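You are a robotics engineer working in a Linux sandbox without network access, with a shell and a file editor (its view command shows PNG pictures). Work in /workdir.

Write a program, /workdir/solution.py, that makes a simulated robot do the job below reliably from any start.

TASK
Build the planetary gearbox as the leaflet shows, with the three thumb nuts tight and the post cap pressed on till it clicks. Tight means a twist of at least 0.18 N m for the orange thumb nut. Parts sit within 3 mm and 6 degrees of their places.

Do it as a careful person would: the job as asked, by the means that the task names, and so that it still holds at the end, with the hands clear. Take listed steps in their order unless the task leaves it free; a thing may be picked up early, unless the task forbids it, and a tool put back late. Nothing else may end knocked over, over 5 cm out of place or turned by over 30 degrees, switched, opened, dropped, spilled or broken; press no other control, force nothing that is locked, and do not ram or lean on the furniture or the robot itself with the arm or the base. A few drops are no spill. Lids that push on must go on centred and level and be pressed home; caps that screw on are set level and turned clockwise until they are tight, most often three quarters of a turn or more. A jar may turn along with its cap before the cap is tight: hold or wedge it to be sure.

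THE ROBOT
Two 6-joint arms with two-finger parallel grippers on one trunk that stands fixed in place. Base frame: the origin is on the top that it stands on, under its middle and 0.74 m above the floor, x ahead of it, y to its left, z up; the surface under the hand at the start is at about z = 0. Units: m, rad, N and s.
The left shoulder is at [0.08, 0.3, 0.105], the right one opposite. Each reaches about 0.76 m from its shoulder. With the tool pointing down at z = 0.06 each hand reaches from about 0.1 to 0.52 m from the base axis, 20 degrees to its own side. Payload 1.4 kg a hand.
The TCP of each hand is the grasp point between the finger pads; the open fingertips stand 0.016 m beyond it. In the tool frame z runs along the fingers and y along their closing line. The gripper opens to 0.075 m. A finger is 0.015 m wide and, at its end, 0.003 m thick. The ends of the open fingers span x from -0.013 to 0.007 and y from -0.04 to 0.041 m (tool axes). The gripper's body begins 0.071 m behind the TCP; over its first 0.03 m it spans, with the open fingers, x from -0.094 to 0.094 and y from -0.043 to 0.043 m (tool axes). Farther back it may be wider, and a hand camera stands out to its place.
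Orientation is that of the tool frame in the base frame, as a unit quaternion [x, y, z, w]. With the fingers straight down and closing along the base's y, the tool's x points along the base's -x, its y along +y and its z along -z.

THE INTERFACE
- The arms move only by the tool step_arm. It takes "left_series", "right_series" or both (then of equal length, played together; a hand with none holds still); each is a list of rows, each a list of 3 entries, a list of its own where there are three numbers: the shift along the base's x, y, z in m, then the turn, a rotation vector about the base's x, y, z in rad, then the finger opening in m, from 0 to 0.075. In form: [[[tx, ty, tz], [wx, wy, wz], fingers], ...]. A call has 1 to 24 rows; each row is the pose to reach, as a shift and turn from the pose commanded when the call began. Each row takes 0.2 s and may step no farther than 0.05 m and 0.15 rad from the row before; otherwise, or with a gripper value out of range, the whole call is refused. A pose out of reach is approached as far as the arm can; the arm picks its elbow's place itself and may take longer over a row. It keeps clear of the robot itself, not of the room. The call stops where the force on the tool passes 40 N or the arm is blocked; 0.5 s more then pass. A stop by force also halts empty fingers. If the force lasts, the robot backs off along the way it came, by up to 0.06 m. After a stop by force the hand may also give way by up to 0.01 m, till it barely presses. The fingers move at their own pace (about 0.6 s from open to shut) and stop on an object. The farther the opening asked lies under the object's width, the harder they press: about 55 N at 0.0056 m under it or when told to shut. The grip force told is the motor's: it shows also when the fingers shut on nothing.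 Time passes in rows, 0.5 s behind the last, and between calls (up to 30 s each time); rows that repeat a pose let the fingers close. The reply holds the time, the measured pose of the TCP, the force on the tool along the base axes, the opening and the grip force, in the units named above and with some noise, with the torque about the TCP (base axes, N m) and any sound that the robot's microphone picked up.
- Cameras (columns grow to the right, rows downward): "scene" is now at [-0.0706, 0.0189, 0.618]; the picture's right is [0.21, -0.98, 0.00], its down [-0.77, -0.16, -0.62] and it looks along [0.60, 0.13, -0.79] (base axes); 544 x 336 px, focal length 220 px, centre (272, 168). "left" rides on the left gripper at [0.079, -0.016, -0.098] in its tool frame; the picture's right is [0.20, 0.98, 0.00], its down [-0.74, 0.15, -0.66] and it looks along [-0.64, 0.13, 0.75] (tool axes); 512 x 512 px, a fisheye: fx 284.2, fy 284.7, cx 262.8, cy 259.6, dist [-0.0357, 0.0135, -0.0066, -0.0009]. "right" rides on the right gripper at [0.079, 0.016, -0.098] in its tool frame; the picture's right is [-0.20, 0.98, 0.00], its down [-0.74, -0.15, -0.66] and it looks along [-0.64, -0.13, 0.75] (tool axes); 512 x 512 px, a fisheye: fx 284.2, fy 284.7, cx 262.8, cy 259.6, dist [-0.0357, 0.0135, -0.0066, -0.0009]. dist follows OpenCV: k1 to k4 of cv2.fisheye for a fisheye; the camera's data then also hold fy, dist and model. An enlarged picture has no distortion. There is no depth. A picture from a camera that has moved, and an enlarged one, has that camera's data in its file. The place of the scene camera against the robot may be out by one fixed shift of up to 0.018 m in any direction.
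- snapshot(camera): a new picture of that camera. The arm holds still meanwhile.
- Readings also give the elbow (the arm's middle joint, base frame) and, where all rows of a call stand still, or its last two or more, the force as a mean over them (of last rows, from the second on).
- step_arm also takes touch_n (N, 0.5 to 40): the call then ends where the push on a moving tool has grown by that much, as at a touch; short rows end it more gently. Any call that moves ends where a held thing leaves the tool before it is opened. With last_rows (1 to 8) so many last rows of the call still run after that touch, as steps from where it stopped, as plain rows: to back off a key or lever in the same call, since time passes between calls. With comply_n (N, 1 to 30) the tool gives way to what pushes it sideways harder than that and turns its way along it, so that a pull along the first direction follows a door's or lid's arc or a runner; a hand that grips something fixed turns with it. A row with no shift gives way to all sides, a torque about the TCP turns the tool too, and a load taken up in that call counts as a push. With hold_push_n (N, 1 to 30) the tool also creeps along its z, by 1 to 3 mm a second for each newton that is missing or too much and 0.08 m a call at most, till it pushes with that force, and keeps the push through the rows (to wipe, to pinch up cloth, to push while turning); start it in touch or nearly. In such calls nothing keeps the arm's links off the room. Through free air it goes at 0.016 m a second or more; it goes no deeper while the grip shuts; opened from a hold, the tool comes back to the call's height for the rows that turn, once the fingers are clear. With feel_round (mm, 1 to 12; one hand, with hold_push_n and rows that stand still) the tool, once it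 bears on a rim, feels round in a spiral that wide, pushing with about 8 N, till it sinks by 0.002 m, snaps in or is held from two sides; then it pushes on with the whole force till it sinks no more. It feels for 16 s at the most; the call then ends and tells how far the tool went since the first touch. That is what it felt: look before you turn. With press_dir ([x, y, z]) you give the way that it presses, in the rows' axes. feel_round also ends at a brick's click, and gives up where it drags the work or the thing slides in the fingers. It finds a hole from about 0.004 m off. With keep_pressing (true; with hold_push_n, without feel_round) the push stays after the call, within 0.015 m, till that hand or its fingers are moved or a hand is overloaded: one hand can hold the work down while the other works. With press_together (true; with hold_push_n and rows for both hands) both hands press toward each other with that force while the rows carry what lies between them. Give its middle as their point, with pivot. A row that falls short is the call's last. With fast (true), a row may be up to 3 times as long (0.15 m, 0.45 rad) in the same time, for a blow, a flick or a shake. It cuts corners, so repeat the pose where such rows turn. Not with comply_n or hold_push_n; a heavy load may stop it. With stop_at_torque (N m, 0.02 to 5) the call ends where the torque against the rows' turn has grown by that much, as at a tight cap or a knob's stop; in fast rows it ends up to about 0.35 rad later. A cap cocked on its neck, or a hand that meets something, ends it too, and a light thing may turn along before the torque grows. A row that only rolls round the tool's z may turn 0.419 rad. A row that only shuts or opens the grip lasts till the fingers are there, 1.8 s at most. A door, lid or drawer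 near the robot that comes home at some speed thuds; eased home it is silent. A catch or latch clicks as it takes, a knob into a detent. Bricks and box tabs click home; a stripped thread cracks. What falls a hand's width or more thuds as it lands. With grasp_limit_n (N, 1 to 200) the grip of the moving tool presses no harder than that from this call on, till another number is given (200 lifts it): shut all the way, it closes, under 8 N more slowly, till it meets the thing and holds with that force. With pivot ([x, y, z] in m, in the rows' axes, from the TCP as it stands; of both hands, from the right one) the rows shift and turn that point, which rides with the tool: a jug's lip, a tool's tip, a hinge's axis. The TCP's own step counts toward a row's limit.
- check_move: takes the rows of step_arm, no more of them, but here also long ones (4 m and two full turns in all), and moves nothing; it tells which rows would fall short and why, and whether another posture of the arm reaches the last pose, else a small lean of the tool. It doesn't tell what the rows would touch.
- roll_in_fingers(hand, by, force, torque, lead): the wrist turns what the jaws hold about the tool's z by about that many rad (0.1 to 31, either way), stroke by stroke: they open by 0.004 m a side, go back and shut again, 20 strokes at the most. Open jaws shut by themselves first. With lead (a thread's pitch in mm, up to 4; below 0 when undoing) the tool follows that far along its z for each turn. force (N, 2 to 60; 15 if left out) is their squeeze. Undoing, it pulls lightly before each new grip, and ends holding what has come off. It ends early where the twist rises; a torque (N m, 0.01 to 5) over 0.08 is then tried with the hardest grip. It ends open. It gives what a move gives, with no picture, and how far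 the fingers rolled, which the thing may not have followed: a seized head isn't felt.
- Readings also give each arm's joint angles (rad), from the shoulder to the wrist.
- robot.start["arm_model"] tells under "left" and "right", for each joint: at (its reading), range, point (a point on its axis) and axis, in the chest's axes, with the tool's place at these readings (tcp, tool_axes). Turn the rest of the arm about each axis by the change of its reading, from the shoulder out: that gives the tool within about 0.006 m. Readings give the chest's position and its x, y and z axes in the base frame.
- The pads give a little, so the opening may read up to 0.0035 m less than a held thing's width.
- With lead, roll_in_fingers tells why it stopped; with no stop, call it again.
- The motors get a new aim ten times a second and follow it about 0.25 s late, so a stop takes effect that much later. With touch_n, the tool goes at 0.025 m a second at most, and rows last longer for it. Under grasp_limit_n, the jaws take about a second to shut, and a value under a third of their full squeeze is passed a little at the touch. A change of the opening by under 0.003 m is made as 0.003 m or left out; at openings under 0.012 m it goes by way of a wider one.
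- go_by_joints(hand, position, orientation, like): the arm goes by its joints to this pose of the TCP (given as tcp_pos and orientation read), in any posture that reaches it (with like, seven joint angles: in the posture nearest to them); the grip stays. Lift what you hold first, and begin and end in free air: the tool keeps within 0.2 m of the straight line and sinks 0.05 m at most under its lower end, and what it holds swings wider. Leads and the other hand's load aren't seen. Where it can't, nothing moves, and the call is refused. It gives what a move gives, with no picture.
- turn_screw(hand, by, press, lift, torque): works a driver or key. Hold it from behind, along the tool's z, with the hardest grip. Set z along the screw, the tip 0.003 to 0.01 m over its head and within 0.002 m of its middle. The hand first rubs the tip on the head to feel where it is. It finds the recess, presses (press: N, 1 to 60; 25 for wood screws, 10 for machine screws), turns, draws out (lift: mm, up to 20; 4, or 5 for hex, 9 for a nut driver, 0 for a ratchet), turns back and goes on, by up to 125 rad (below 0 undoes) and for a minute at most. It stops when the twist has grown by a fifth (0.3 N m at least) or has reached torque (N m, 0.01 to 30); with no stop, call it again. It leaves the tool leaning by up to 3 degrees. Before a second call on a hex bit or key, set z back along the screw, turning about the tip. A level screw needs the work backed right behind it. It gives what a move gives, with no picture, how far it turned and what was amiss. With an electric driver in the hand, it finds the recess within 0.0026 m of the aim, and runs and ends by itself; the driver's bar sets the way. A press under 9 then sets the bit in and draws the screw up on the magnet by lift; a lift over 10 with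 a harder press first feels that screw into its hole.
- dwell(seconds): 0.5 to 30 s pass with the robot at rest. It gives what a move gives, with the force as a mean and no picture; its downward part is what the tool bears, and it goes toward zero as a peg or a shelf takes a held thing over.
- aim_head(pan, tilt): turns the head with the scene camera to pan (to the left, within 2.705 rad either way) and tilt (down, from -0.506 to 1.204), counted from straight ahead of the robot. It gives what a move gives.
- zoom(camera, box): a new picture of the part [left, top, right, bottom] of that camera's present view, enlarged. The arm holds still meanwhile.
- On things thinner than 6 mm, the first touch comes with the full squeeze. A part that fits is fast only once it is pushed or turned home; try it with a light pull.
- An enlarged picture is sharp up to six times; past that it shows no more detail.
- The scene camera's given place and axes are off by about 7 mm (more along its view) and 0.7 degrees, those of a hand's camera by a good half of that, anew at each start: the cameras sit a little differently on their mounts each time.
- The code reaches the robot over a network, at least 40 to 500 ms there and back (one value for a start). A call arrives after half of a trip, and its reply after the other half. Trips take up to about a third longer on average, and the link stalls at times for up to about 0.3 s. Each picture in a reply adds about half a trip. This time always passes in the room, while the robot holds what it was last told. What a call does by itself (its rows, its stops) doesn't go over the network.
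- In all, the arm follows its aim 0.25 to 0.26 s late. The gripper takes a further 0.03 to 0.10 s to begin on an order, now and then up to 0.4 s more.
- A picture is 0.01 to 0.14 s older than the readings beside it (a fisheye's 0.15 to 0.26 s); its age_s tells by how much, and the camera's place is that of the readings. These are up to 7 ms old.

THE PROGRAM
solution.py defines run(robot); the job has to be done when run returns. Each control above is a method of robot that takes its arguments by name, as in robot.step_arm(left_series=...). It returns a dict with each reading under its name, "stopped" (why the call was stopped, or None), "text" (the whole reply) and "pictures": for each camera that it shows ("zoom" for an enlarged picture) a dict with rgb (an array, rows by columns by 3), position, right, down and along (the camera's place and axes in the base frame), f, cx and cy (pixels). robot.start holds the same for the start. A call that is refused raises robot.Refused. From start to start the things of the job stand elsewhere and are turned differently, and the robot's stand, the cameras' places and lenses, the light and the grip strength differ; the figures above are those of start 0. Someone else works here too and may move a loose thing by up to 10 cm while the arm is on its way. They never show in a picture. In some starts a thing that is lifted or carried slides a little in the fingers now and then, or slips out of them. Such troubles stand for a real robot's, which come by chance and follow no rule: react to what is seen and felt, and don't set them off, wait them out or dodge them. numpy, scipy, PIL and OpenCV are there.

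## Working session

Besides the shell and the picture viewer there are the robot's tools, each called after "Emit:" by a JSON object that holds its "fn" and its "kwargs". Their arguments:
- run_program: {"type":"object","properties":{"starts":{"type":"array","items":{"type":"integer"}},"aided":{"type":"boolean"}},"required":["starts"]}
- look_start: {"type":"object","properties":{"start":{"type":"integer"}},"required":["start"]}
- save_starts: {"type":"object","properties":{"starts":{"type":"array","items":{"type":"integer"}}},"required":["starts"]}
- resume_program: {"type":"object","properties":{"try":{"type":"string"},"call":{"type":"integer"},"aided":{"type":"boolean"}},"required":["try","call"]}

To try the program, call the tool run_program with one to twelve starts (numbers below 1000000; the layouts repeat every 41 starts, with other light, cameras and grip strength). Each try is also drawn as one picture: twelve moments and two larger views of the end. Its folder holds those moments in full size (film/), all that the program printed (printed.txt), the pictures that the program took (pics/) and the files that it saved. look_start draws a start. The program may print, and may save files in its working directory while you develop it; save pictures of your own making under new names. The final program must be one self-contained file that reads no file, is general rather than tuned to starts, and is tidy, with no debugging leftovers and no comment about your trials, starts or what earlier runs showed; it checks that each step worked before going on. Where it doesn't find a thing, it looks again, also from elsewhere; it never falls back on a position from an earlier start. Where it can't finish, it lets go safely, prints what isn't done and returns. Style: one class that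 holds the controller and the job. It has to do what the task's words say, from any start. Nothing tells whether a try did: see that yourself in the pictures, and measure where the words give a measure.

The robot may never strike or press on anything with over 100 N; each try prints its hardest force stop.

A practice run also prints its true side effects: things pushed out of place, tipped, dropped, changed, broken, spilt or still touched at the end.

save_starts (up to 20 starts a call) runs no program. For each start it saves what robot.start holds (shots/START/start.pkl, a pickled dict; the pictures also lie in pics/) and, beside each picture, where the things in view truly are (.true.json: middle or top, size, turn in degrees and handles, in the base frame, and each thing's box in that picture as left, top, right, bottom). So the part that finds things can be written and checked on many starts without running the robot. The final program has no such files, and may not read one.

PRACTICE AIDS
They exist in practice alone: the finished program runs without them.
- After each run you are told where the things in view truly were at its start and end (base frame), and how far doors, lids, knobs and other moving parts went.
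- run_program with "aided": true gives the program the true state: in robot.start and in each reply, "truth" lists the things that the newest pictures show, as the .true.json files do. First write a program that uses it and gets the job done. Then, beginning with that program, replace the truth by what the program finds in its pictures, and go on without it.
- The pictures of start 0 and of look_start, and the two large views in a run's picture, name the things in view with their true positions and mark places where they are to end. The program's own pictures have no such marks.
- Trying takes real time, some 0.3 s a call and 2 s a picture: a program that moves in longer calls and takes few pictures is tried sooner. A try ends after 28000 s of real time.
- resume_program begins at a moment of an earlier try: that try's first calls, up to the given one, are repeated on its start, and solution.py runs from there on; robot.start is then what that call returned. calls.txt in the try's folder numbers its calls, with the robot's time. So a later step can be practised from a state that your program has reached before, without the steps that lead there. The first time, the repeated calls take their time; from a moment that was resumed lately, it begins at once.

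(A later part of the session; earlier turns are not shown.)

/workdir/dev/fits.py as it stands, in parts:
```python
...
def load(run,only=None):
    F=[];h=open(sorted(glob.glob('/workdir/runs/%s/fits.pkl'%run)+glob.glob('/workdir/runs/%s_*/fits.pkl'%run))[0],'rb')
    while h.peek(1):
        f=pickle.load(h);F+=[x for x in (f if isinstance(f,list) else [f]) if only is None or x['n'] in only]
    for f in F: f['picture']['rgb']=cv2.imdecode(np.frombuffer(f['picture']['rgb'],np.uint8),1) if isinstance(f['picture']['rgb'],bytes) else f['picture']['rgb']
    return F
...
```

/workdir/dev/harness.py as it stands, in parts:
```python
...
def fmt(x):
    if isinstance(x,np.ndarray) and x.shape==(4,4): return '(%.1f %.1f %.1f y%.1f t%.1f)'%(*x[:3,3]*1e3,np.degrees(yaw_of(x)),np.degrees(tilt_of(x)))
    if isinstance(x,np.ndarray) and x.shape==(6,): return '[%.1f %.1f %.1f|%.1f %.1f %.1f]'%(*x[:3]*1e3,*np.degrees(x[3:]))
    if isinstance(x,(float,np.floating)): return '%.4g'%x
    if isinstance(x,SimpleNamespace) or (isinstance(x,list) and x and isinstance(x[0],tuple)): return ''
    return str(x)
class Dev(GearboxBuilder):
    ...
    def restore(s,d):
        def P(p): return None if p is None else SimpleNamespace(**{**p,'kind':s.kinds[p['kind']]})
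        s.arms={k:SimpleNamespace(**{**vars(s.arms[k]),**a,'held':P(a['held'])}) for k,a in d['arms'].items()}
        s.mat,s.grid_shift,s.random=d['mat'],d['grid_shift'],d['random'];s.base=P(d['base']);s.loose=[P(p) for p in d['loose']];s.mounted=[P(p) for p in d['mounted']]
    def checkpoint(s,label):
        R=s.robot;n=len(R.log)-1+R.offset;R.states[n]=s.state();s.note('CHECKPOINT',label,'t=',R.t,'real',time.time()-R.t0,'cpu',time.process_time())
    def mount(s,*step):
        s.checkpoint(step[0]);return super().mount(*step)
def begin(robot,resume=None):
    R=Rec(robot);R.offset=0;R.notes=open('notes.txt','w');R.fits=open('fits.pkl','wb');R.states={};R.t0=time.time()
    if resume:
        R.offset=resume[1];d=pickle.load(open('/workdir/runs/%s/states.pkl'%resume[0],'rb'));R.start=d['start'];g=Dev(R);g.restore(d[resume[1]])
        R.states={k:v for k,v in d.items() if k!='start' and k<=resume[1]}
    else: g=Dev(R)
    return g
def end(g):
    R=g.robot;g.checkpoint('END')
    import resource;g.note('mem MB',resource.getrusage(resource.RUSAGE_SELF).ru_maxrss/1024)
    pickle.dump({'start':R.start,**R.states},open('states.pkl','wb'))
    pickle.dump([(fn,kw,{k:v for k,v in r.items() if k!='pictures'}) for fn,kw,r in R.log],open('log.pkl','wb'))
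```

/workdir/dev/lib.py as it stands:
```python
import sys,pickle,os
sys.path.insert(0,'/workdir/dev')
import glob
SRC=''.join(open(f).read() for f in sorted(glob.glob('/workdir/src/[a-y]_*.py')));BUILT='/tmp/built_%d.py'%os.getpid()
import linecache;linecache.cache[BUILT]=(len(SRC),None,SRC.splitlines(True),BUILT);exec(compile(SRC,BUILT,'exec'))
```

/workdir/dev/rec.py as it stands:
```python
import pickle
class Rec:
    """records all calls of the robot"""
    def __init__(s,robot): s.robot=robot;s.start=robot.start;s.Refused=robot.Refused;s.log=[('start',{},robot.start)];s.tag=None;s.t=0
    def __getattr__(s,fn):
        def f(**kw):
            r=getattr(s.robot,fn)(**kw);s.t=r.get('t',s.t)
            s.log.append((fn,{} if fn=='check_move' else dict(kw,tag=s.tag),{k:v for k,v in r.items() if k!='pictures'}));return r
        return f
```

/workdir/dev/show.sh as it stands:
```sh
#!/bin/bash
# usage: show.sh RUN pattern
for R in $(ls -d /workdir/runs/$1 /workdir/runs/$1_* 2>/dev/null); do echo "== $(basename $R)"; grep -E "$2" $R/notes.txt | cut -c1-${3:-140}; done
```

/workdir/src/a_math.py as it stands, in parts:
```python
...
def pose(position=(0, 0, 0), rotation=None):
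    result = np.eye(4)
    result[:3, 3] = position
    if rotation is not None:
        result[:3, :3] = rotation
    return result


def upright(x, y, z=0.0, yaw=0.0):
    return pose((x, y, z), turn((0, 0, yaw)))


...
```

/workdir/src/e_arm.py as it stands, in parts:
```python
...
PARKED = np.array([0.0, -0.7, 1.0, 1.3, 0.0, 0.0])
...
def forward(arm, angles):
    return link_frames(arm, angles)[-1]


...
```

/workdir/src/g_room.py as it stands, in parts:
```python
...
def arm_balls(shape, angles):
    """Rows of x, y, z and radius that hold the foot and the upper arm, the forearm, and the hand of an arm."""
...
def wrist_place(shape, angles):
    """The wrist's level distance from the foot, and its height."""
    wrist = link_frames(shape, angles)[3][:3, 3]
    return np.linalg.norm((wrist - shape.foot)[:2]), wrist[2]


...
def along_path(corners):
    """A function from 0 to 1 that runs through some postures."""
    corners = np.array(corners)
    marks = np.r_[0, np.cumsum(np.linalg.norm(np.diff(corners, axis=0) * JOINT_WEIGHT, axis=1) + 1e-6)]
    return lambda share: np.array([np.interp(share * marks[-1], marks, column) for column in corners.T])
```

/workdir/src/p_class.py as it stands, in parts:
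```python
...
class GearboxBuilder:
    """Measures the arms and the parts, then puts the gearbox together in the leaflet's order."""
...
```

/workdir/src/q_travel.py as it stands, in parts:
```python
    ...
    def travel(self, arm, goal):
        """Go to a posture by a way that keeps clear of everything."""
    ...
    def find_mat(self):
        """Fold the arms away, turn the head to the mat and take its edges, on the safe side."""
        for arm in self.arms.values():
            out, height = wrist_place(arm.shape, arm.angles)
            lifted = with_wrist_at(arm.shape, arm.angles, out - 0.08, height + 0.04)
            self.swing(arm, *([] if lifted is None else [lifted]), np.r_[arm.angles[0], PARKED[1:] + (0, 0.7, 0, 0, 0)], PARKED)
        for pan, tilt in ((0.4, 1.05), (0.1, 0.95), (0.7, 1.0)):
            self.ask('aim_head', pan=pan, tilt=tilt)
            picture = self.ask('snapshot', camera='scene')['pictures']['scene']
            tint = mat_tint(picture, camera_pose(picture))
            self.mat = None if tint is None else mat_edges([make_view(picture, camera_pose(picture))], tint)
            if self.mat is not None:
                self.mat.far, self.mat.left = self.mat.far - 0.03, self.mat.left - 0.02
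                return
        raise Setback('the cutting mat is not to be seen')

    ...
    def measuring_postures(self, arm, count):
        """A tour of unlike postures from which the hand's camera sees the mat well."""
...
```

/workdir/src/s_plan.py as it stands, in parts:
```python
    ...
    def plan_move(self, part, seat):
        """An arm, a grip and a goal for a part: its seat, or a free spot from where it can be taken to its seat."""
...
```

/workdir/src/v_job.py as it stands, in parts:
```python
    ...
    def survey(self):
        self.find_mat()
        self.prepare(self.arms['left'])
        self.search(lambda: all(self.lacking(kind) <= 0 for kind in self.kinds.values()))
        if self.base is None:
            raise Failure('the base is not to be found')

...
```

Emit:
{"fn": "run_program", "kwargs": {"starts": [87,82,83,85,88,97], "aided": true}}

```text
start 87: the program ran to its end; ended at 12 s after 4 calls; force stops 0; side effects: none; picture: runs/029_start87/film.png
truly, at the start (base frame, m): gearbox base middle [0.31, 0.195, 0.045], turned -98.0 degrees; sealed bearing middle [0.291, 0.45, 0.005], turned 103.0 degrees; planet carrier middle [0.169, 0.268, 0.016], turned -108.0 degrees; ring gear middle [0.411, 0.421, 0.024], turned 86.0 degrees; planet gear middle [0.307, 0.54, 0.014], turned -11.0 degrees; planet gear middle [0.245, 0.394, 0.014], turned 166.0 degrees; planet gear middle [0.121, 0.505, 0.014], turned -114.0 degrees; sun gear middle [0.467, 0.211, 0.025], turned 153.0 degrees; three-armed cover middle [0.388, -0.064, 0.004], turned 157.0 degrees; hand crank middle [0.267, 0.019, 0.018], turned 103.0 degrees; orange thumb nut middle [0.26, -0.042, 0.008], turned -13.0 degrees; orange thumb nut middle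 [0.078, 0.158, 0.008], turned -107.0 degrees; orange thumb nut middle [0.452, 0.126, 0.008], turned 13.0 degrees; post cap middle [0.435, 0.296, 0.008], turned 36.0 degrees; yellow fuse middle [0.395, -0.248, 0.017], turned -90.0 degrees; radio module middle [0.445, -0.248, 0.024], turned -90.0 degrees
truly, at the end (base frame, m): gearbox base middle [0.31, 0.195, 0.045], turned -98.0 degrees; sealed bearing middle [0.291, 0.45, 0.005], turned 103.0 degrees; planet carrier middle [0.169, 0.268, 0.016], turned -108.0 degrees; ring gear middle [0.411, 0.421, 0.024], turned 86.0 degrees; planet gear middle [0.307, 0.54, 0.014], turned -11.0 degrees; planet gear middle [0.245, 0.394, 0.014], turned 166.0 degrees; planet gear middle [0.121, 0.505, 0.014], turned -114.0 degrees; sun gear middle [0.467, 0.211, 0.025], turned 153.0 degrees; three-armed cover middle [0.388, -0.064, 0.004], turned 157.0 degrees; hand crank middle [0.267, 0.019, 0.018], turned 103.0 degrees; orange thumb nut middle [0.26, -0.042, 0.008], turned -13.0 degrees; orange thumb nut middle [0.078, 0.158, 0.008], turned -107.0 degrees; orange thumb nut middle [0.452, 0.126, 0.008], turned 13.0 degrees; post cap middle [0.435, 0.296, 0.008], turned 36.0 degrees
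Stopped because the left arm could not be measured against the mat. Not done: bearing, carrier, ring, planet, planet, planet, sun, cover, nut, nut, nut, crank, cap.

start 82: the program ran to its end; ended at 9 s after 2 calls; force stops 0; side effects: none; picture: runs/029_start82/film.png
truly, at the start (base frame, m): gearbox base middle [0.408, 0.011, 0.045], turned -179.0 degrees; sealed bearing middle [0.22, 0.308, 0.005], turned -121.0 degrees; planet carrier middle [0.286, 0.167, 0.016], turned -156.0 degrees; ring gear middle [0.396, 0.404, 0.024], turned 6.0 degrees; planet gear middle [0.433, 0.251, 0.014], turned 36.0 degrees; planet gear middle [0.074, 0.157, 0.014], turned 63.0 degrees; planet gear middle [0.247, 0.473, 0.014], turned -177.0 degrees; sun gear middle [0.15, -0.02, 0.025], turned -165.0 degrees; three-armed cover middle [0.331, -0.175, 0.004], turned -172.0 degrees; hand crank middle [0.343, 0.282, 0.018], turned 84.0 degrees; orange thumb nut middle [0.207, 0.027, 0.008], turned -112.0 degrees; orange thumb nut middle [0.114, -0.171, 0.008], turned 164.0 degrees; orange thumb nut middle [0.185, 0.083, 0.008], turned 62.0 degrees; post cap middle [0.374, 0.212, 0.008], turned 122.0 degrees; driver module middle [0.395, -0.283, 0.019], turned -90.0 degrees; yellow fuse middle [0.395, -0.348, 0.017], turned -90.0 degrees
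truly, at the end (base frame, m): gearbox base middle [0.408, 0.011, 0.045], turned -179.0 degrees; sealed bearing middle [0.22, 0.308, 0.005], turned -121.0 degrees; planet carrier middle [0.286, 0.167, 0.016], turned -156.0 degrees; ring gear middle [0.396, 0.404, 0.024], turned 6.0 degrees; planet gear middle [0.433, 0.251, 0.014], turned 36.0 degrees; planet gear middle [0.074, 0.157, 0.014], turned 63.0 degrees; planet gear middle [0.247, 0.473, 0.014], turned -177.0 degrees; sun gear middle [0.15, -0.02, 0.025], turned -165.0 degrees; three-armed cover middle [0.331, -0.175, 0.004], turned -172.0 degrees; hand crank middle [0.343, 0.282, 0.018], turned 84.0 degrees; orange thumb nut middle [0.207, 0.027, 0.008], turned -112.0 degrees; orange thumb nut middle [0.114, -0.171, 0.008], turned 164.0 degrees; orange thumb nut middle [0.185, 0.083, 0.008], turned 62.0 degrees; post cap middle [0.374, 0.212, 0.008], turned 122.0 degrees
Stopped because right arm: a pose was out of reach. Not done: bearing, carrier, ring, planet, planet, planet, sun, cover, nut, nut, nut, crank, cap.

start 83: the program ran to its end; ended at 11 s after 4 calls; force stops 0; side effects: none; picture: runs/029_start83/film.png
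truly, at the start (base frame, m): gearbox base middle [0.266, 0.024, 0.045], turned 168.0 degrees; sealed bearing middle [0.208, 0.347, 0.005], turned -136.0 degrees; planet carrier middle [0.201, 0.201, 0.016], turned 66.0 degrees; ring gear middle [0.354, 0.207, 0.024], turned 3.0 degrees; planet gear middle [0.097, 0.098, 0.014], turned 11.0 degrees; planet gear middle [0.125, -0.096, 0.014], turned 31.0 degrees; planet gear middle [0.399, 0.08, 0.014], turned -149.0 degrees; sun gear middle [0.11, 0.193, 0.025], turned -157.0 degrees; three-armed cover middle [0.382, -0.223, 0.004], turned -167.0 degrees; hand crank middle [0.236, -0.144, 0.018], turned 48.0 degrees; orange thumb nut middle [0.388, -0.066, 0.008], turned 102.0 degrees; orange thumb nut middle [0.113, -0.025, 0.008], turned 80.0 degrees; orange thumb nut middle [0.135, -0.232, 0.008], turned 38.0 degrees; post cap middle [0.274, 0.356, 0.008], turned -174.0 degrees; driver module middle [0.395, -0.383, 0.019], turned -90.0 degrees; driver module middle [0.345, -0.383, 0.019], turned -90.0 degrees
truly, at the end (base frame, m): gearbox base middle [0.266, 0.024, 0.045], turned 168.0 degrees; sealed bearing middle [0.208, 0.347, 0.005], turned -136.0 degrees; planet carrier middle [0.201, 0.201, 0.016], turned 66.0 degrees; ring gear middle [0.354, 0.207, 0.024], turned 3.0 degrees; planet gear middle [0.097, 0.098, 0.014], turned 11.0 degrees; planet gear middle [0.125, -0.096, 0.014], turned 31.0 degrees; planet gear middle [0.399, 0.08, 0.014], turned -149.0 degrees; sun gear middle [0.11, 0.193, 0.025], turned -157.0 degrees; three-armed cover middle [0.382, -0.223, 0.004], turned -167.0 degrees; hand crank middle [0.236, -0.144, 0.018], turned 48.0 degrees; orange thumb nut middle [0.388, -0.066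, 0.008], turned 102.0 degrees; orange thumb nut middle [0.113, -0.025, 0.008], turned 80.0 degrees; orange thumb nut middle [0.135, -0.232, 0.008], turned 38.0 degrees; post cap middle [0.274, 0.356, 0.008], turned -174.0 degrees
Stopped because the left arm could not be measured against the mat. Not done: bearing, carrier, ring, planet, planet, planet, sun, cover, nut, nut, nut, crank, cap.

start 85: the program ran to its end; ended at 11 s after 3 calls; force stops 0; side effects: none; picture: runs/029_start85/film.png
truly, at the start (base frame, m): gearbox base middle [0.304, 0.328, 0.045], turned -89.0 degrees; sealed bearing middle [0.388, 0.489, 0.005], turned -154.0 degrees; planet carrier middle [0.277, 0.483, 0.016], turned 105.0 degrees; ring gear middle [0.411, 0.602, 0.024], turned -76.0 degrees; planet gear middle [0.152, 0.345, 0.014], turned -170.0 degrees; planet gear middle [0.161, 0.473, 0.014], turned 142.0 degrees; planet gear middle [0.089, 0.583, 0.014], turned 54.0 degrees; sun gear middle [0.248, 0.178, 0.025], turned 180.0 degrees; three-armed cover middle [0.375, 0.083, 0.004], turned -11.0 degrees; hand crank middle [0.422, 0.2, 0.018], turned -30.0 degrees; orange thumb nut middle [0.194, 0.031, 0.008], turned 143.0 degrees; orange thumb nut middle [0.214, 0.101, 0.008], turned 160.0 degrees; orange thumb nut middle [0.44, 0.272, 0.008], turned -133.0 degrees; post cap middle [-0.004, 0.421, 0.008], turned -171.0 degrees; fan cover middle [0.41, -0.318, 0.034], turned -90.0 degrees; controller base middle [0.26, -0.318, 0.025], turned -90.0 degrees
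truly, at the end (base frame, m): gearbox base middle [0.304, 0.328, 0.045], turned -89.0 degrees; sealed bearing middle [0.388, 0.489, 0.005], turned -154.0 degrees; planet carrier middle [0.277, 0.483, 0.016], turned 105.0 degrees; ring gear middle [0.411, 0.602, 0.024], turned -76.0 degrees; planet gear middle [0.152, 0.345, 0.014], turned -170.0 degrees; planet gear middle [0.161, 0.473, 0.014], turned 142.0 degrees; planet gear middle [0.089, 0.583, 0.014], turned 54.0 degrees; sun gear middle [0.248, 0.178, 0.025], turned 180.0 degrees; three-armed cover middle [0.375, 0.083, 0.004], turned -11.0 degrees; hand crank middle [0.422, 0.2, 0.018], turned -30.0 degrees; orange thumb nut middle [0.194, 0.031, 0.008], turned 143.0 degrees; orange thumb nut middle [0.214, 0.101, 0.008], turned 160.0 degrees; orange thumb nut middle [0.44, 0.272, 0.008], turned -133.0 degrees; electric cross screwdriver middle [0.387, -0.534, 0.159], turned 0.0 degrees
Stopped because right arm: a pose was out of reach. Not done: bearing, carrier, ring, planet, planet, planet, sun, cover, nut, nut, nut, crank, cap.

start 88: the program ran to its end; ended at 11 s after 4 calls; force stops 0; side effects: none; picture: runs/029_start88/film.png
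truly, at the start (base frame, m): gearbox base middle [0.294, 0.044, 0.045], turned -76.0 degrees; sealed bearing middle [0.155, 0.215, 0.005], turned -125.0 degrees; planet carrier middle [0.148, 0.005, 0.016], turned -105.0 degrees; ring gear middle [0.389, 0.27, 0.024], turned 88.0 degrees; planet gear middle [0.162, 0.127, 0.014], turned 82.0 degrees; planet gear middle [0.285, 0.318, 0.014], turned 77.0 degrees; planet gear middle [0.258, 0.237, 0.014], turned -27.0 degrees; sun gear middle [0.175, -0.102, 0.025], turned 158.0 degrees; three-armed cover middle [0.362, -0.215, 0.004], turned 43.0 degrees; hand crank middle [0.16, -0.194, 0.018], turned 158.0 degrees; orange thumb nut middle [0.155, -0.324, 0.008], turned 100.0 degrees; orange thumb nut middle [0.436, -0.053, 0.008], turned 125.0 degrees; orange thumb nut middle [0.244, -0.095, 0.008], turned 93.0 degrees; post cap middle [0.331, -0.087, 0.008], turned 28.0 degrees; driver module middle [0.395, -0.383, 0.019], turned -90.0 degrees; driver module middle [0.345, -0.383, 0.019], turned -90.0 degrees
truly, at the end (base frame, m): gearbox base middle [0.294, 0.044, 0.045], turned -76.0 degrees; sealed bearing middle [0.155, 0.215, 0.005], turned -125.0 degrees; planet carrier middle [0.148, 0.005, 0.016], turned -105.0 degrees; ring gear middle [0.389, 0.27, 0.024], turned 88.0 degrees; planet gear middle [0.162, 0.127, 0.014], turned 82.0 degrees; planet gear middle [0.285, 0.318, 0.014], turned 77.0 degrees; planet gear middle [0.258, 0.237, 0.014], turned -27.0 degrees; sun gear middle [0.175, -0.102, 0.025], turned 158.0 degrees; three-armed cover middle [0.362, -0.215, 0.004], turned 43.0 degrees; hand crank middle [0.16, -0.194, 0.018], turned 158.0 degrees; orange thumb nut middle [0.155, -0.324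, 0.008], turned 100.0 degrees; orange thumb nut middle [0.436, -0.053, 0.008], turned 125.0 degrees; orange thumb nut middle [0.244, -0.095, 0.008], turned 93.0 degrees; post cap middle [0.331, -0.087, 0.008], turned 28.0 degrees
Stopped because the left arm could not be measured against the mat. Not done: bearing, carrier, ring, planet, planet, planet, sun, cover, nut, nut, nut, crank, cap.

start 97: the program ran to its end; ended at 5 s after 1 calls; force stops 0; side effects: none; picture: runs/029_start97/film.png
truly, at the start (base frame, m): gearbox base middle [0.333, 0.185, 0.045], turned -86.0 degrees; sealed bearing middle [0.145, 0.185, 0.005], turned 172.0 degrees; planet carrier middle [0.268, 0.473, 0.016], turned 155.0 degrees; ring gear middle [0.452, 0.421, 0.024], turned -84.0 degrees; planet gear middle [0.295, 0.31, 0.014], turned -72.0 degrees; planet gear middle [0.161, 0.279, 0.014], turned 171.0 degrees; planet gear middle [0.303, 0.384, 0.014], turned 109.0 degrees; sun gear middle [0.242, 0.068, 0.025], turned -146.0 degrees; three-armed cover middle [0.151, -0.079, 0.004], turned -161.0 degrees; hand crank middle [0.313, 0.002, 0.018], turned -10.0 degrees; orange thumb nut middle [0.412, 0.04, 0.008], turned 17.0 degrees; orange thumb nut middle [0.477, 0.034, 0.008], turned 34.0 degrees; orange thumb nut middle [0.282, -0.049, 0.008], turned -8.0 degrees; post cap middle [0.494, 0.207, 0.008], turned -132.0 degrees; terminal plug middle [0.395, -0.298, 0.019], turned -90.0 degrees; yellow fuse middle [0.445, -0.298, 0.017], turned -90.0 degrees
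truly, at the end (base frame, m): gearbox base middle [0.333, 0.185, 0.045], turned -86.0 degrees; sealed bearing middle [0.145, 0.185, 0.005], turned 172.0 degrees; planet carrier middle [0.268, 0.473, 0.016], turned 155.0 degrees; ring gear middle [0.452, 0.421, 0.024], turned -84.0 degrees; planet gear middle [0.295, 0.31, 0.014], turned -72.0 degrees; planet gear middle [0.161, 0.279, 0.014], turned 171.0 degrees; planet gear middle [0.303, 0.384, 0.014], turned 109.0 degrees; sun gear middle [0.242, 0.068, 0.025], turned -146.0 degrees; three-armed cover middle [0.151, -0.079, 0.004], turned -161.0 degrees; hand crank middle [0.313, 0.002, 0.018], turned -10.0 degrees; orange thumb nut middle [0.412, 0.04, 0.008], turned 17.0 degrees; orange thumb nut middle [0.477, 0.034, 0.008], turned 34.0 degrees; orange thumb nut middle [0.282, -0.049, 0.008], turned -8.0 degrees; post cap middle [0.494, 0.207, 0.008], turned -132.0 degrees; terminal plug middle [0.395, -0.298, 0.019], turned -90.0 degrees; yellow fuse middle [0.445, -0.298, 0.017], turned -90.0 degrees
Stopped because left arm: a pose was out of reach. Not done: bearing, carrier, ring, planet, planet, planet, sun, cover, nut, nut, nut, crank, cap.
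```

```bash
cd /workdir; python - <<'E'
import pickle,numpy as np
for s in (97,82,87):
    L=pickle.load(open('/workdir/runs/029_start%d/log.pkl'%s,'rb'))
    for fn,kw,r in L[1:]:
        print(s,fn,[l for l in r['text'].split('\n') if 'reach' in l or 'joint angles' in l], [len(v) for k,v in kw.items() if 'series' in k])
E
cat runs/029_start87/calls.txt
```

```text
97 step_arm ['left_joint angles: [0.126, -0.709, 0.0, 1.264, 1.058, 1.71, 0.005]', "left hand out of reach, approached as far as the arm can: row 18 (row 18: the arm can't take that pose from this posture; short by 0.005 m and 0.017 rad)", 'right_joint angles: [0.003, 0.435, 0.0, 1.271, 1.429, 1.56, 0.01]'] [18]
82 step_arm ['left_joint angles: [0.002, -0.705, 0.0, 1.237, 1.051, 1.588, -0.002]', 'right_joint angles: [0.003, 0.435, 0.0, 1.272, 1.428, 1.564, 0.012]'] [18]
82 step_arm ['left_joint angles: [-0.002, -0.705, 0.0, 1.237, 1.051, 1.583, -0.003]', 'right_joint angles: [-0.487, -0.688, 0.0, 1.234, 1.075, 1.115, -0.037]', "right hand out of reach, approached as far as the arm can: row 18 (row 18: the arm can't take that pose from this posture; short by 0.01 m and 0.035 rad)"] [18]
87 step_arm ['left_joint angles: [-0.066, -0.705, 0.0, 1.236, 1.058, 1.501, -0.003]', 'right_joint angles: [0.005, 0.433, 0.0, 1.271, 1.428, 1.562, 0.014]'] [18]
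87 step_arm ['left_joint angles: [-0.019, -0.707, 0.0, 1.236, 1.058, 1.555, -0.002]', 'right_joint angles: [-0.07, -0.707, 0.0, 1.25, 1.056, 1.503, -0.014]'] [18]
87 aim_head ['left_joint angles: [-0.019, -0.707, 0.0, 1.237, 1.058, 1.555, -0.002]', 'right_joint angles: [-0.066, -0.707, 0.0, 1.246, 1.058, 1.506, -0.014]'] []
87 snapshot [] []
1 4.7 s step_arm
2 9.4 s step_arm
3 10.9 s aim_head
4 11.4 s snapshot
```

```bash
cd /workdir; sed -i 's/^PARKED = .*/PARKED = np.array([0.0, -0.5, 1.25, 0.9, 0.0, 0.0])/' src/e_arm.py; sed -i 's/np.r_\[arm.angles\[0\], PARKED\[1:\] + (0, 0.7, 0, 0, 0)\], PARKED)/np.r_[arm.angles[0], -0.6, 1.6, 1.2, 0, 0], PARKED)/' src/q_travel.py; grep -n "PARKED" src/*.py; cat > /tmp/t2.py <<'E'
exec(open('/workdir/dev/harness.py').read())
d=pickle.load(open('/workdir/runs/026_start87/states.pkl','rb'))
class R:
    start=d['start'];Refused=ValueError
    n=0
    def check_move(**k): R.n+=1;return {'text':'','stopped':None}
g=GearboxBuilder(R);g.note=lambda *a:print(' '.join(fmt(x) for x in a))
Dev.restore(g,d[415]);arm=g.arms['left']
print(wrist_place(arm.shape,PARKED),forward(arm.nominal,PARKED)[:3,3]*1e3,np.concatenate(arm_balls(arm.shape,PARKED))[-1]*1e3)
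def swing(a,*c):
    p=along_path([a.angles,*c]);print(len(c),R.n,'min out %.3f'%min(wrist_place(a.shape,p(s))[0] for s in np.linspace(0,1,30)),'%.2fs'%(time.time()-t));a.angles=a.aim=c[-1]
g.swing=swing
for a in g.arms.values(): a.angles=a.aim=PARKED.copy()
for q in g.measuring_postures(arm,12):
    for goal in (q,PARKED):
        t=time.time()
        try: g.travel(arm,goal)
        except Setback as e: print(e)
E
python /tmp/t2.py
```

```text
src/e_arm.py:8:PARKED = np.array([0.0, -0.5, 1.25, 0.9, 0.0, 0.0])
src/p_class.py:24:            self.arms[side].parked_balls = np.concatenate(arm_balls(self.arms[side].shape, PARKED))
src/q_travel.py:30:        parking = other.aim + np.outer(np.minimum(np.arange(1, len(postures) + 1) / 4, 1), PARKED - other.aim)
src/q_travel.py:37:        if goal is not PARKED:
src/q_travel.py:66:        return np.abs(arm.angles - PARKED).max() < 0.1
src/q_travel.py:70:            self.travel(arm, PARKED)
src/q_travel.py:95:            self.swing(arm, *([] if lifted is None else [lifted]), np.r_[arm.angles[0], -0.6, 1.6, 1.2, 0, 0], PARKED)
(np.float64(0.1391206711334235), np.float64(0.5155197472368904)) [361.6 300.1 458.5] [238.1 281.  378.1  22. ]
1 0 min out 0.139 0.18s
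1 0 min out 0.139 0.08s
1 0 min out 0.139 0.08s
1 0 min out 0.139 0.09s
1 0 min out 0.139 0.09s
1 0 min out 0.139 0.09s
1 0 min out 0.139 0.09s
1 0 min out 0.139 0.08s
1 0 min out 0.139 0.08s
1 0 min out 0.139 0.09s
1 0 min out 0.139 0.08s
1 0 min out 0.139 0.08s
1 0 min out 0.139 0.08s
1 0 min out 0.139 0.09s
1 0 min out 0.139 0.08s
1 0 min out 0.139 0.10s
1 0 min out 0.139 0.08s
1 0 min out 0.139 0.09s
1 0 min out 0.139 0.09s
1 0 min out 0.139 0.09s
1 0 min out 0.139 0.08s
1 0 min out 0.139 0.08s
1 0 min out 0.139 0.08s
1 0 min out 0.139 0.08s
```

```bash
cd /workdir; cp solution.py dev/stub_full.py; cat > solution.py <<'E'
exec(open('/workdir/dev/harness.py').read())
del STEPS[1:3]; 
def run(robot):
    g=begin(robot)
    try:
        g.survey();g.mount(*STEPS[0])
        for name in ('carrier','nut'):
            for p in [p for p in g.loose if p.kind.name==name]:
                g.plan_move(p,g.base.pose@upright(0,0.06*(name=='nut'),0.05));g.checkpoint('planned')
    finally: end(g)
E
sed -i '/^del STEPS/d' solution.py
```

```text
(no output)
```

Emit:
{"fn": "run_program", "kwargs": {"starts": [87], "aided": true}}

```text
start 87: the program ran to its end; ended at 414 s after 339 calls; force stops 0; side effects: none; picture: runs/030_start87/film.png
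truly, at the start (base frame, m): gearbox base middle [0.31, 0.195, 0.045], turned -98.0 degrees; sealed bearing middle [0.291, 0.45, 0.005], turned 103.0 degrees; planet carrier middle [0.169, 0.268, 0.016], turned -108.0 degrees; ring gear middle [0.411, 0.421, 0.024], turned 86.0 degrees; planet gear middle [0.307, 0.54, 0.014], turned -11.0 degrees; planet gear middle [0.245, 0.394, 0.014], turned 166.0 degrees; planet gear middle [0.121, 0.505, 0.014], turned -114.0 degrees; sun gear middle [0.467, 0.211, 0.025], turned 153.0 degrees; three-armed cover middle [0.388, -0.064, 0.004], turned 157.0 degrees; hand crank middle [0.267, 0.019, 0.018], turned 103.0 degrees; orange thumb nut middle [0.26, -0.042, 0.008], turned -13.0 degrees; orange thumb nut middle [0.078, 0.158, 0.008], turned -107.0 degrees; orange thumb nut middle [0.452, 0.126, 0.008], turned 13.0 degrees; post cap middle [0.435, 0.296, 0.008], turned 36.0 degrees; yellow fuse middle [0.395, -0.248, 0.017], turned -90.0 degrees; radio module middle [0.445, -0.248, 0.024], turned -90.0 degrees
truly, at the end (base frame, m): gearbox base middle [0.31, 0.195, 0.045], turned -98.0 degrees; sealed bearing middle [0.301, 0.196, 0.015], turned 35.0 degrees; planet carrier middle [0.169, 0.268, 0.016], turned -108.0 degrees; ring gear middle [0.411, 0.421, 0.024], turned 86.0 degrees; planet gear middle [0.307, 0.54, 0.014], turned -11.0 degrees; planet gear middle [0.245, 0.394, 0.014], turned 166.0 degrees; planet gear middle [0.121, 0.505, 0.014], turned -114.0 degrees; sun gear middle [0.467, 0.211, 0.025], turned 153.0 degrees; three-armed cover middle [0.388, -0.064, 0.004], turned 157.0 degrees; hand crank middle [0.267, 0.019, 0.018], turned 103.0 degrees; orange thumb nut middle [0.26, -0.042, 0.008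], turned -13.0 degrees; orange thumb nut middle [0.078, 0.158, 0.008], turned -107.0 degrees; orange thumb nut middle [0.452, 0.126, 0.008], turned 13.0 degrees; post cap middle [0.435, 0.296, 0.008], turned 36.0 degrees; leaflet middle [0.604, 0.222, 0.133], turned -90.0 degrees; driver module middle [0.295, -0.183, 0.019], turned -90.0 degrees
```

```bash
cd /workdir; dev/show.sh 030 'CHECK|SETBACK|jam|on pin|plan|mem'; cut -d' ' -f4 runs/030_start87/calls.txt | sort | uniq -c
```

```text
== 030_start87
51 examine planet  (120.2 506.3 0.0 y6.4 t0.0) 0.5971  0.442
52 examine planet  (244.8 394.6 0.0 y16.4 t0.0) 0.5063  0.4223
70 examine planet  (307.6 541.9 0.0 y19.0 t0.0) 0.4938  0.4638
70 CHECKPOINT bearing t= 115.5 real 92.05 cpu 8.649
73 plan bearing left 0.05154 (301.4 197.0 10.0 y-68.0 t0.0)
103 jam 0.07778
116 jam 0.07761
156 on pin bearing  (301.8 195.4 9.5 y-98.3 t0.1) 0.6659  [-0.1 -0.2 -0.6|-0.1 -0.0 -0.0]
184 plan carrier left 0.8407 (301.9 195.6 50.0 y21.8 t0.0)
184 CHECKPOINT planned t= 327.5 real 309.3 cpu 11.91
339 plan nut left 0.474 (361.3 187.0 50.0 y51.8 t0.0)
339 CHECKPOINT planned t= 327.5 real 377.4 cpu 13.94
339 plan nut left 0.2107 (361.3 187.0 50.0 y81.8 t0.0)
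339 CHECKPOINT planned t= 327.5 real 378 cpu 14.51
339 plan nut left 0.7349 (361.3 187.0 50.0 y111.8 t0.0)
339 CHECKPOINT planned t= 327.5 real 378.5 cpu 15
339 CHECKPOINT END t= 327.5 real 378.5 cpu 15
339 mem MB 225.5
      1 aim_head
    191 check_move
     21 dwell
     17 snapshot
     82 step_arm
     27 zoom
```

```bash
cd /workdir; awk '$1>=84 && $1<=150' runs/030_start87/notes.txt | cut -c1-150; dev/show.sh 026 '^(8[0-9]|9[0-9]|10[0-9]) (feel|lower|jam)'
```

```text
84 at pick bearing [0.3 -0.3 0.0|-0.3 0.2 -0.1]
85 width bearing -0.0013
89 base base  (301.7 195.4 0.3 y-98.3 t0.0) 0.6736  [0.3 -1.6 0.3|-0.0 -0.0 -0.3]
90 held bearing  (303.7 197.1 107.7 y-67.9 t1.8) 0.6411  [-0.3 -0.2 -0.3|-0.3 -1.3 0.0]
90 fine base  (301.9 195.5 0.3 y-98.3 t0.0) 0.7849  [0.2 0.1 0.0|-0.0 -0.0 -0.0]
95 base base  (302.5 196.5 0.1 y-98.1 t0.0) 0.6902  [0.8 1.0 0.1|0.0 -0.0 0.3]
96 held bearing  (299.0 196.0 106.3 y-67.9 t0.3) 0.6462  [0.1 -0.0 -0.1|-0.1 -0.6 -0.1]
96 fine base  (302.6 196.4 0.1 y-98.1 t0.0) 0.7585  [0.1 -0.1 0.0|0.0 -0.0 -0.0]
98 feel 4 0.003655 [-0.5 1.0 -0.3|0.5 0.9 0.6] [-1.0, 0.2, -0.3]
99 feel 2.5 0.001956 [0.7 -0.1 -0.5|0.6 0.8 0.5] [1.7, 0.0, 0.1]
100 feel 0.7 -0.0001449 [-0.2 0.1 -0.8|0.5 0.7 0.4] [1.7, -0.6, -0.3]
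101 feel -1.1 -0.0007295 [1.3 1.0 0.4|0.3 0.6 0.4] [1.9, -0.6, 4.6]
102 feel -2.8 -0.00112 [1.4 1.5 1.7|0.3 0.1 0.4] [0.2, -0.4, 6.8]
103 feel -4 -0.001224 [1.3 1.5 2.8|0.8 0.2 0.2] [-1.9, -0.2, 9.1]
103 jam 0.07778
108 base base  (302.6 197.1 0.2 y-98.0 t0.0) 0.6795  [0.1 0.6 0.2|0.0 -0.0 0.1]
109 held bearing  (302.6 197.0 104.7 y-68.1 t0.3) 0.618  [0.1 -0.0 -0.1|-0.1 -0.1 -0.1]
109 fine base  (302.6 197.0 0.2 y-98.0 t0.0) 0.7907  [-0.0 -0.1 0.0|0.0 -0.0 0.0]
111 feel 4 0.003165 [-0.8 -0.4 -0.8|0.3 0.2 0.0] [2.2, 0.8, 0.0]
112 feel 2.5 0.002375 [0.2 -0.4 -0.1|0.1 -0.0 0.0] [-1.5, 0.3, -1.9]
113 feel 0.7 0.0007774 [0.4 -0.2 0.1|0.2 -0.0 0.0] [-0.2, 1.4, -1.0]
114 feel -1.1 -0.0006983 [2.6 -0.3 0.4|-0.0 -0.7 -0.1] [1.7, -1.0, 1.0]
115 feel -2.8 -0.0009911 [2.9 0.8 1.8|0.2 -0.7 0.4] [0.4, 0.4, 6.9]
116 feel -4 -0.001392 [2.8 0.7 2.6|0.3 -0.8 0.3] [-0.1, 0.5, 11.0]
116 jam 0.07761
121 base base  (302.1 195.7 0.3 y-98.1 t0.0) 0.6807  [-0.6 -1.3 0.3|-0.0 -0.0 -0.1]
122 held bearing  (302.4 197.1 104.8 y-68.0 t0.5) 0.6371  [0.1 -0.0 -0.1|0.0 0.0 -0.0]
122 fine base  (302.1 195.7 0.3 y-98.1 t0.0) 0.7864  [0.0 -0.0 0.0|-0.0 -0.0 -0.0]
124 feel 4 0.003626 [-0.2 -0.8 -0.4|-0.3 0.4 -0.0] [0.7, -0.6, 0.5]
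125 feel 2.5 0.002533 [0.7 -0.7 0.0|-0.3 0.3 0.1] [1.5, -0.1, 0.1]
126 feel 0.7 0.0008327 [-0.3 -0.1 0.1|-0.3 0.3 0.1] [2.4, -1.5, 1.4]
127 feel -1.1 -0.001466 [-0.7 0.4 -0.4|-0.2 0.3 0.4] [0.8, 0.0, 0.0]
128 feel -2.8 -0.003562 [-0.2 0.3 -0.8|-0.2 0.2 0.0] [-0.2, 0.3, 0.5]
129 lower 0.07245 [-0.5 0.9 3.2|-0.3 -0.1 0.1] [0.9, 0.2, 12.9] 0
130 lower 0.06785 [-0.6 0.5 5.5|-0.4 -0.3 0.0] [0.8, -0.1, 16.6] 0
131 lower 0.06315 [-0.6 0.4 5.4|-0.5 -0.5 0.0] [0.8, 0.7, 18.1] 0
132 lower 0.05825 [-0.9 0.3 5.2|-0.5 -0.3 0.1] [-0.6, -0.2, 17.8] 0
133 lower 0.05355 [-0.7 0.3 5.4|-0.5 -0.3 0.1] [0.9, 0.3, 18.0] 0
134 lower 0.04916 [-0.6 0.9 5.7|-0.5 -0.3 0.2] [-0.1, -0.6, 16.9] 0
135 lower 0.04485 [-0.9 0.7 5.8|-0.3 -0.1 0.1] [0.1, 0.6, 17.4] 0
136 lower 0.04045 [-1.0 0.3 5.7|-0.5 -0.1 -0.0] [0.6, 1.2, 17.1] 0
137 lower 0.03635 [-1.0 0.6 6.0|-0.4 0.1 0.1] [0.5, 0.0, 17.6] 0
138 lower 0.03145 [-1.1 0.3 5.2|-0.4 0.0 0.0] [1.0, 0.8, 17.8] 0
139 lower 0.02695 [-1.3 0.2 5.6|-0.4 0.0 0.0] [0.4, -0.2, 17.8] 0
140 lower 0.02255 [-1.2 0.4 5.7|-0.3 0.2 0.1] [0.2, 0.5, 17.4] 0
141 lower 0.01816 [-1.2 0.7 5.7|-0.3 0.3 0.1] [0.3, -0.5, 16.5] 0
142 lower 0.01506 [-1.3 0.1 5.6|-0.4 0.0 0.0] [0.4, -0.7, 16.8] 0
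143 lower 0.01136 [-1.3 0.4 4.9|-0.4 0.0 0.1] [-0.1, -0.1, 18.2] 0
144 lower 0.008767 [-1.1 1.2 5.3|-0.4 0.1 0.2] [0.2, 0.1, 17.7] 0
145 lower 0.006462 [-1.5 0.5 6.0|-0.3 0.1 0.1] [-0.3, -0.3, 18.3] 0
146 lower 0.002966 [-1.3 1.0 5.5|-0.3 0.3 0.2] [0.2, -0.8, 17.2] 0
147 lower -0.0003347 [-1.3 0.8 5.2|-0.3 0.3 0.1] [-0.1, -0.5, 17.1] 0
148 lower -0.002035 [-1.5 0.8 6.1|-0.3 0.3 0.1] [-0.7, 0.2, 21.7] 0
149 lower -0.002537 [-1.9 1.0 6.6|-0.3 0.4 0.2] [-0.1, 0.3, 24.3] 0
== 026_start87
93 feel 4 0.00335 [-0.4 1.1 -0.6|0.2 0.9 0.2] [1.7, -0.4, 1.5]
94 feel 2.5 0.00224 [-1.3 0.3 -0.3|0.3 0.9 0.1] [1.4, 0.2, -0.3]
95 feel 0.7 0.0003484 [-0.2 -0.2 -0.4|0.1 0.8 0.0] [1.3, -0.3, 0.5]
96 feel -1.1 -0.001248 [0.0 0.2 -0.1|0.2 0.8 -0.5] [2.1, -1.5, 0.4]
97 feel -2.8 -0.00305 [0.0 -0.1 -0.2|0.2 0.8 -0.6] [-0.1, -0.2, 0.4]
98 lower 0.07265 [-0.4 0.2 3.5|0.1 0.6 -0.5] [1.6, -0.6, 12.7] 0
99 lower 0.06845 [-0.6 0.1 5.9|-0.0 0.6 -0.5] [0.6, 0.3, 18.0] 0
100 lower 0.06476 [-0.6 0.5 6.4|-0.0 0.4 -0.5] [-0.2, -0.7, 17.7] 0
101 lower 0.06016 [-0.6 0.4 5.5|-0.2 0.4 -0.5] [0.6, -0.5, 17.3] 0
102 lower 0.05606 [-0.5 0.6 6.0|-0.2 0.3 -0.5] [0.0, -0.4, 17.2] 0
103 lower 0.05176 [-0.6 0.5 5.8|-0.2 0.4 -0.5] [0.6, -0.3, 16.9] 0
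104 lower 0.04826 [-0.7 0.3 6.6|-0.1 0.5 -0.5] [1.0, -0.5, 17.4] 0
105 lower 0.04436 [-0.4 0.9 6.2|-0.1 0.5 -0.4] [1.1, -0.8, 17.6] 0
106 lower 0.04015 [-0.7 0.2 5.9|-0.1 0.5 -0.5] [0.1, -0.4, 18.5] 0
107 lower 0.03586 [-0.8 0.5 5.8|-0.1 0.4 -0.5] [1.5, -0.2, 17.7] 0
108 lower 0.03176 [-0.4 0.6 6.0|-0.2 0.4 -0.4] [-0.8, 0.2, 16.5] 0
109 lower 0.02796 [-0.3 1.1 6.3|0.0 0.6 -0.4] [-0.7, -1.0, 18.4] 0
```

```bash
cd /workdir; ls; ls src dev; wc -l src/*; cat dev/stub_full.py
```

```text
data
dev
pics
runs
shots
solution.py
src
start0
dev:
__pycache__
an1.py
cal1.py
cal2.py
cal3.py
colstat.py
findtest.py
fitbase.py
fitkin.py
fits.py
fitshape.py
grid.py
gripview.py
guard.py
guard2.py
harness.py
kin.py
labview.py
lag.py
lg.py
lib.py
mkset.py
mkviews.py
mkviews7.py
mont.py
rec.py
shapes.py
show.sh
stub_full.py
views.py

src:
a_math.py
b_shape.py
c_parts.py
d_fit.py
e_arm.py
f_grid.py
g_room.py
h_find.py
i_kinds.py
p_class.py
q_travel.py
r_look.py
s_plan.py
t_move.py
u_fix.py
v_job.py
   108 src/a_math.py
   119 src/b_shape.py
    76 src/c_parts.py
   125 src/d_fit.py
    88 src/e_arm.py
   190 src/f_grid.py
    72 src/g_room.py
    91 src/h_find.py
    90 src/i_kinds.py
   150 src/p_class.py
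   164 src/q_travel.py
    95 src/r_look.py
    84 src/s_plan.py
   184 src/t_move.py
    78 src/u_fix.py
   140 src/v_job.py
  1854 total
exec(open('/workdir/dev/harness.py').read())
def run(robot):
    g=begin(robot)
    try: g.build()
    finally: end(g)
```

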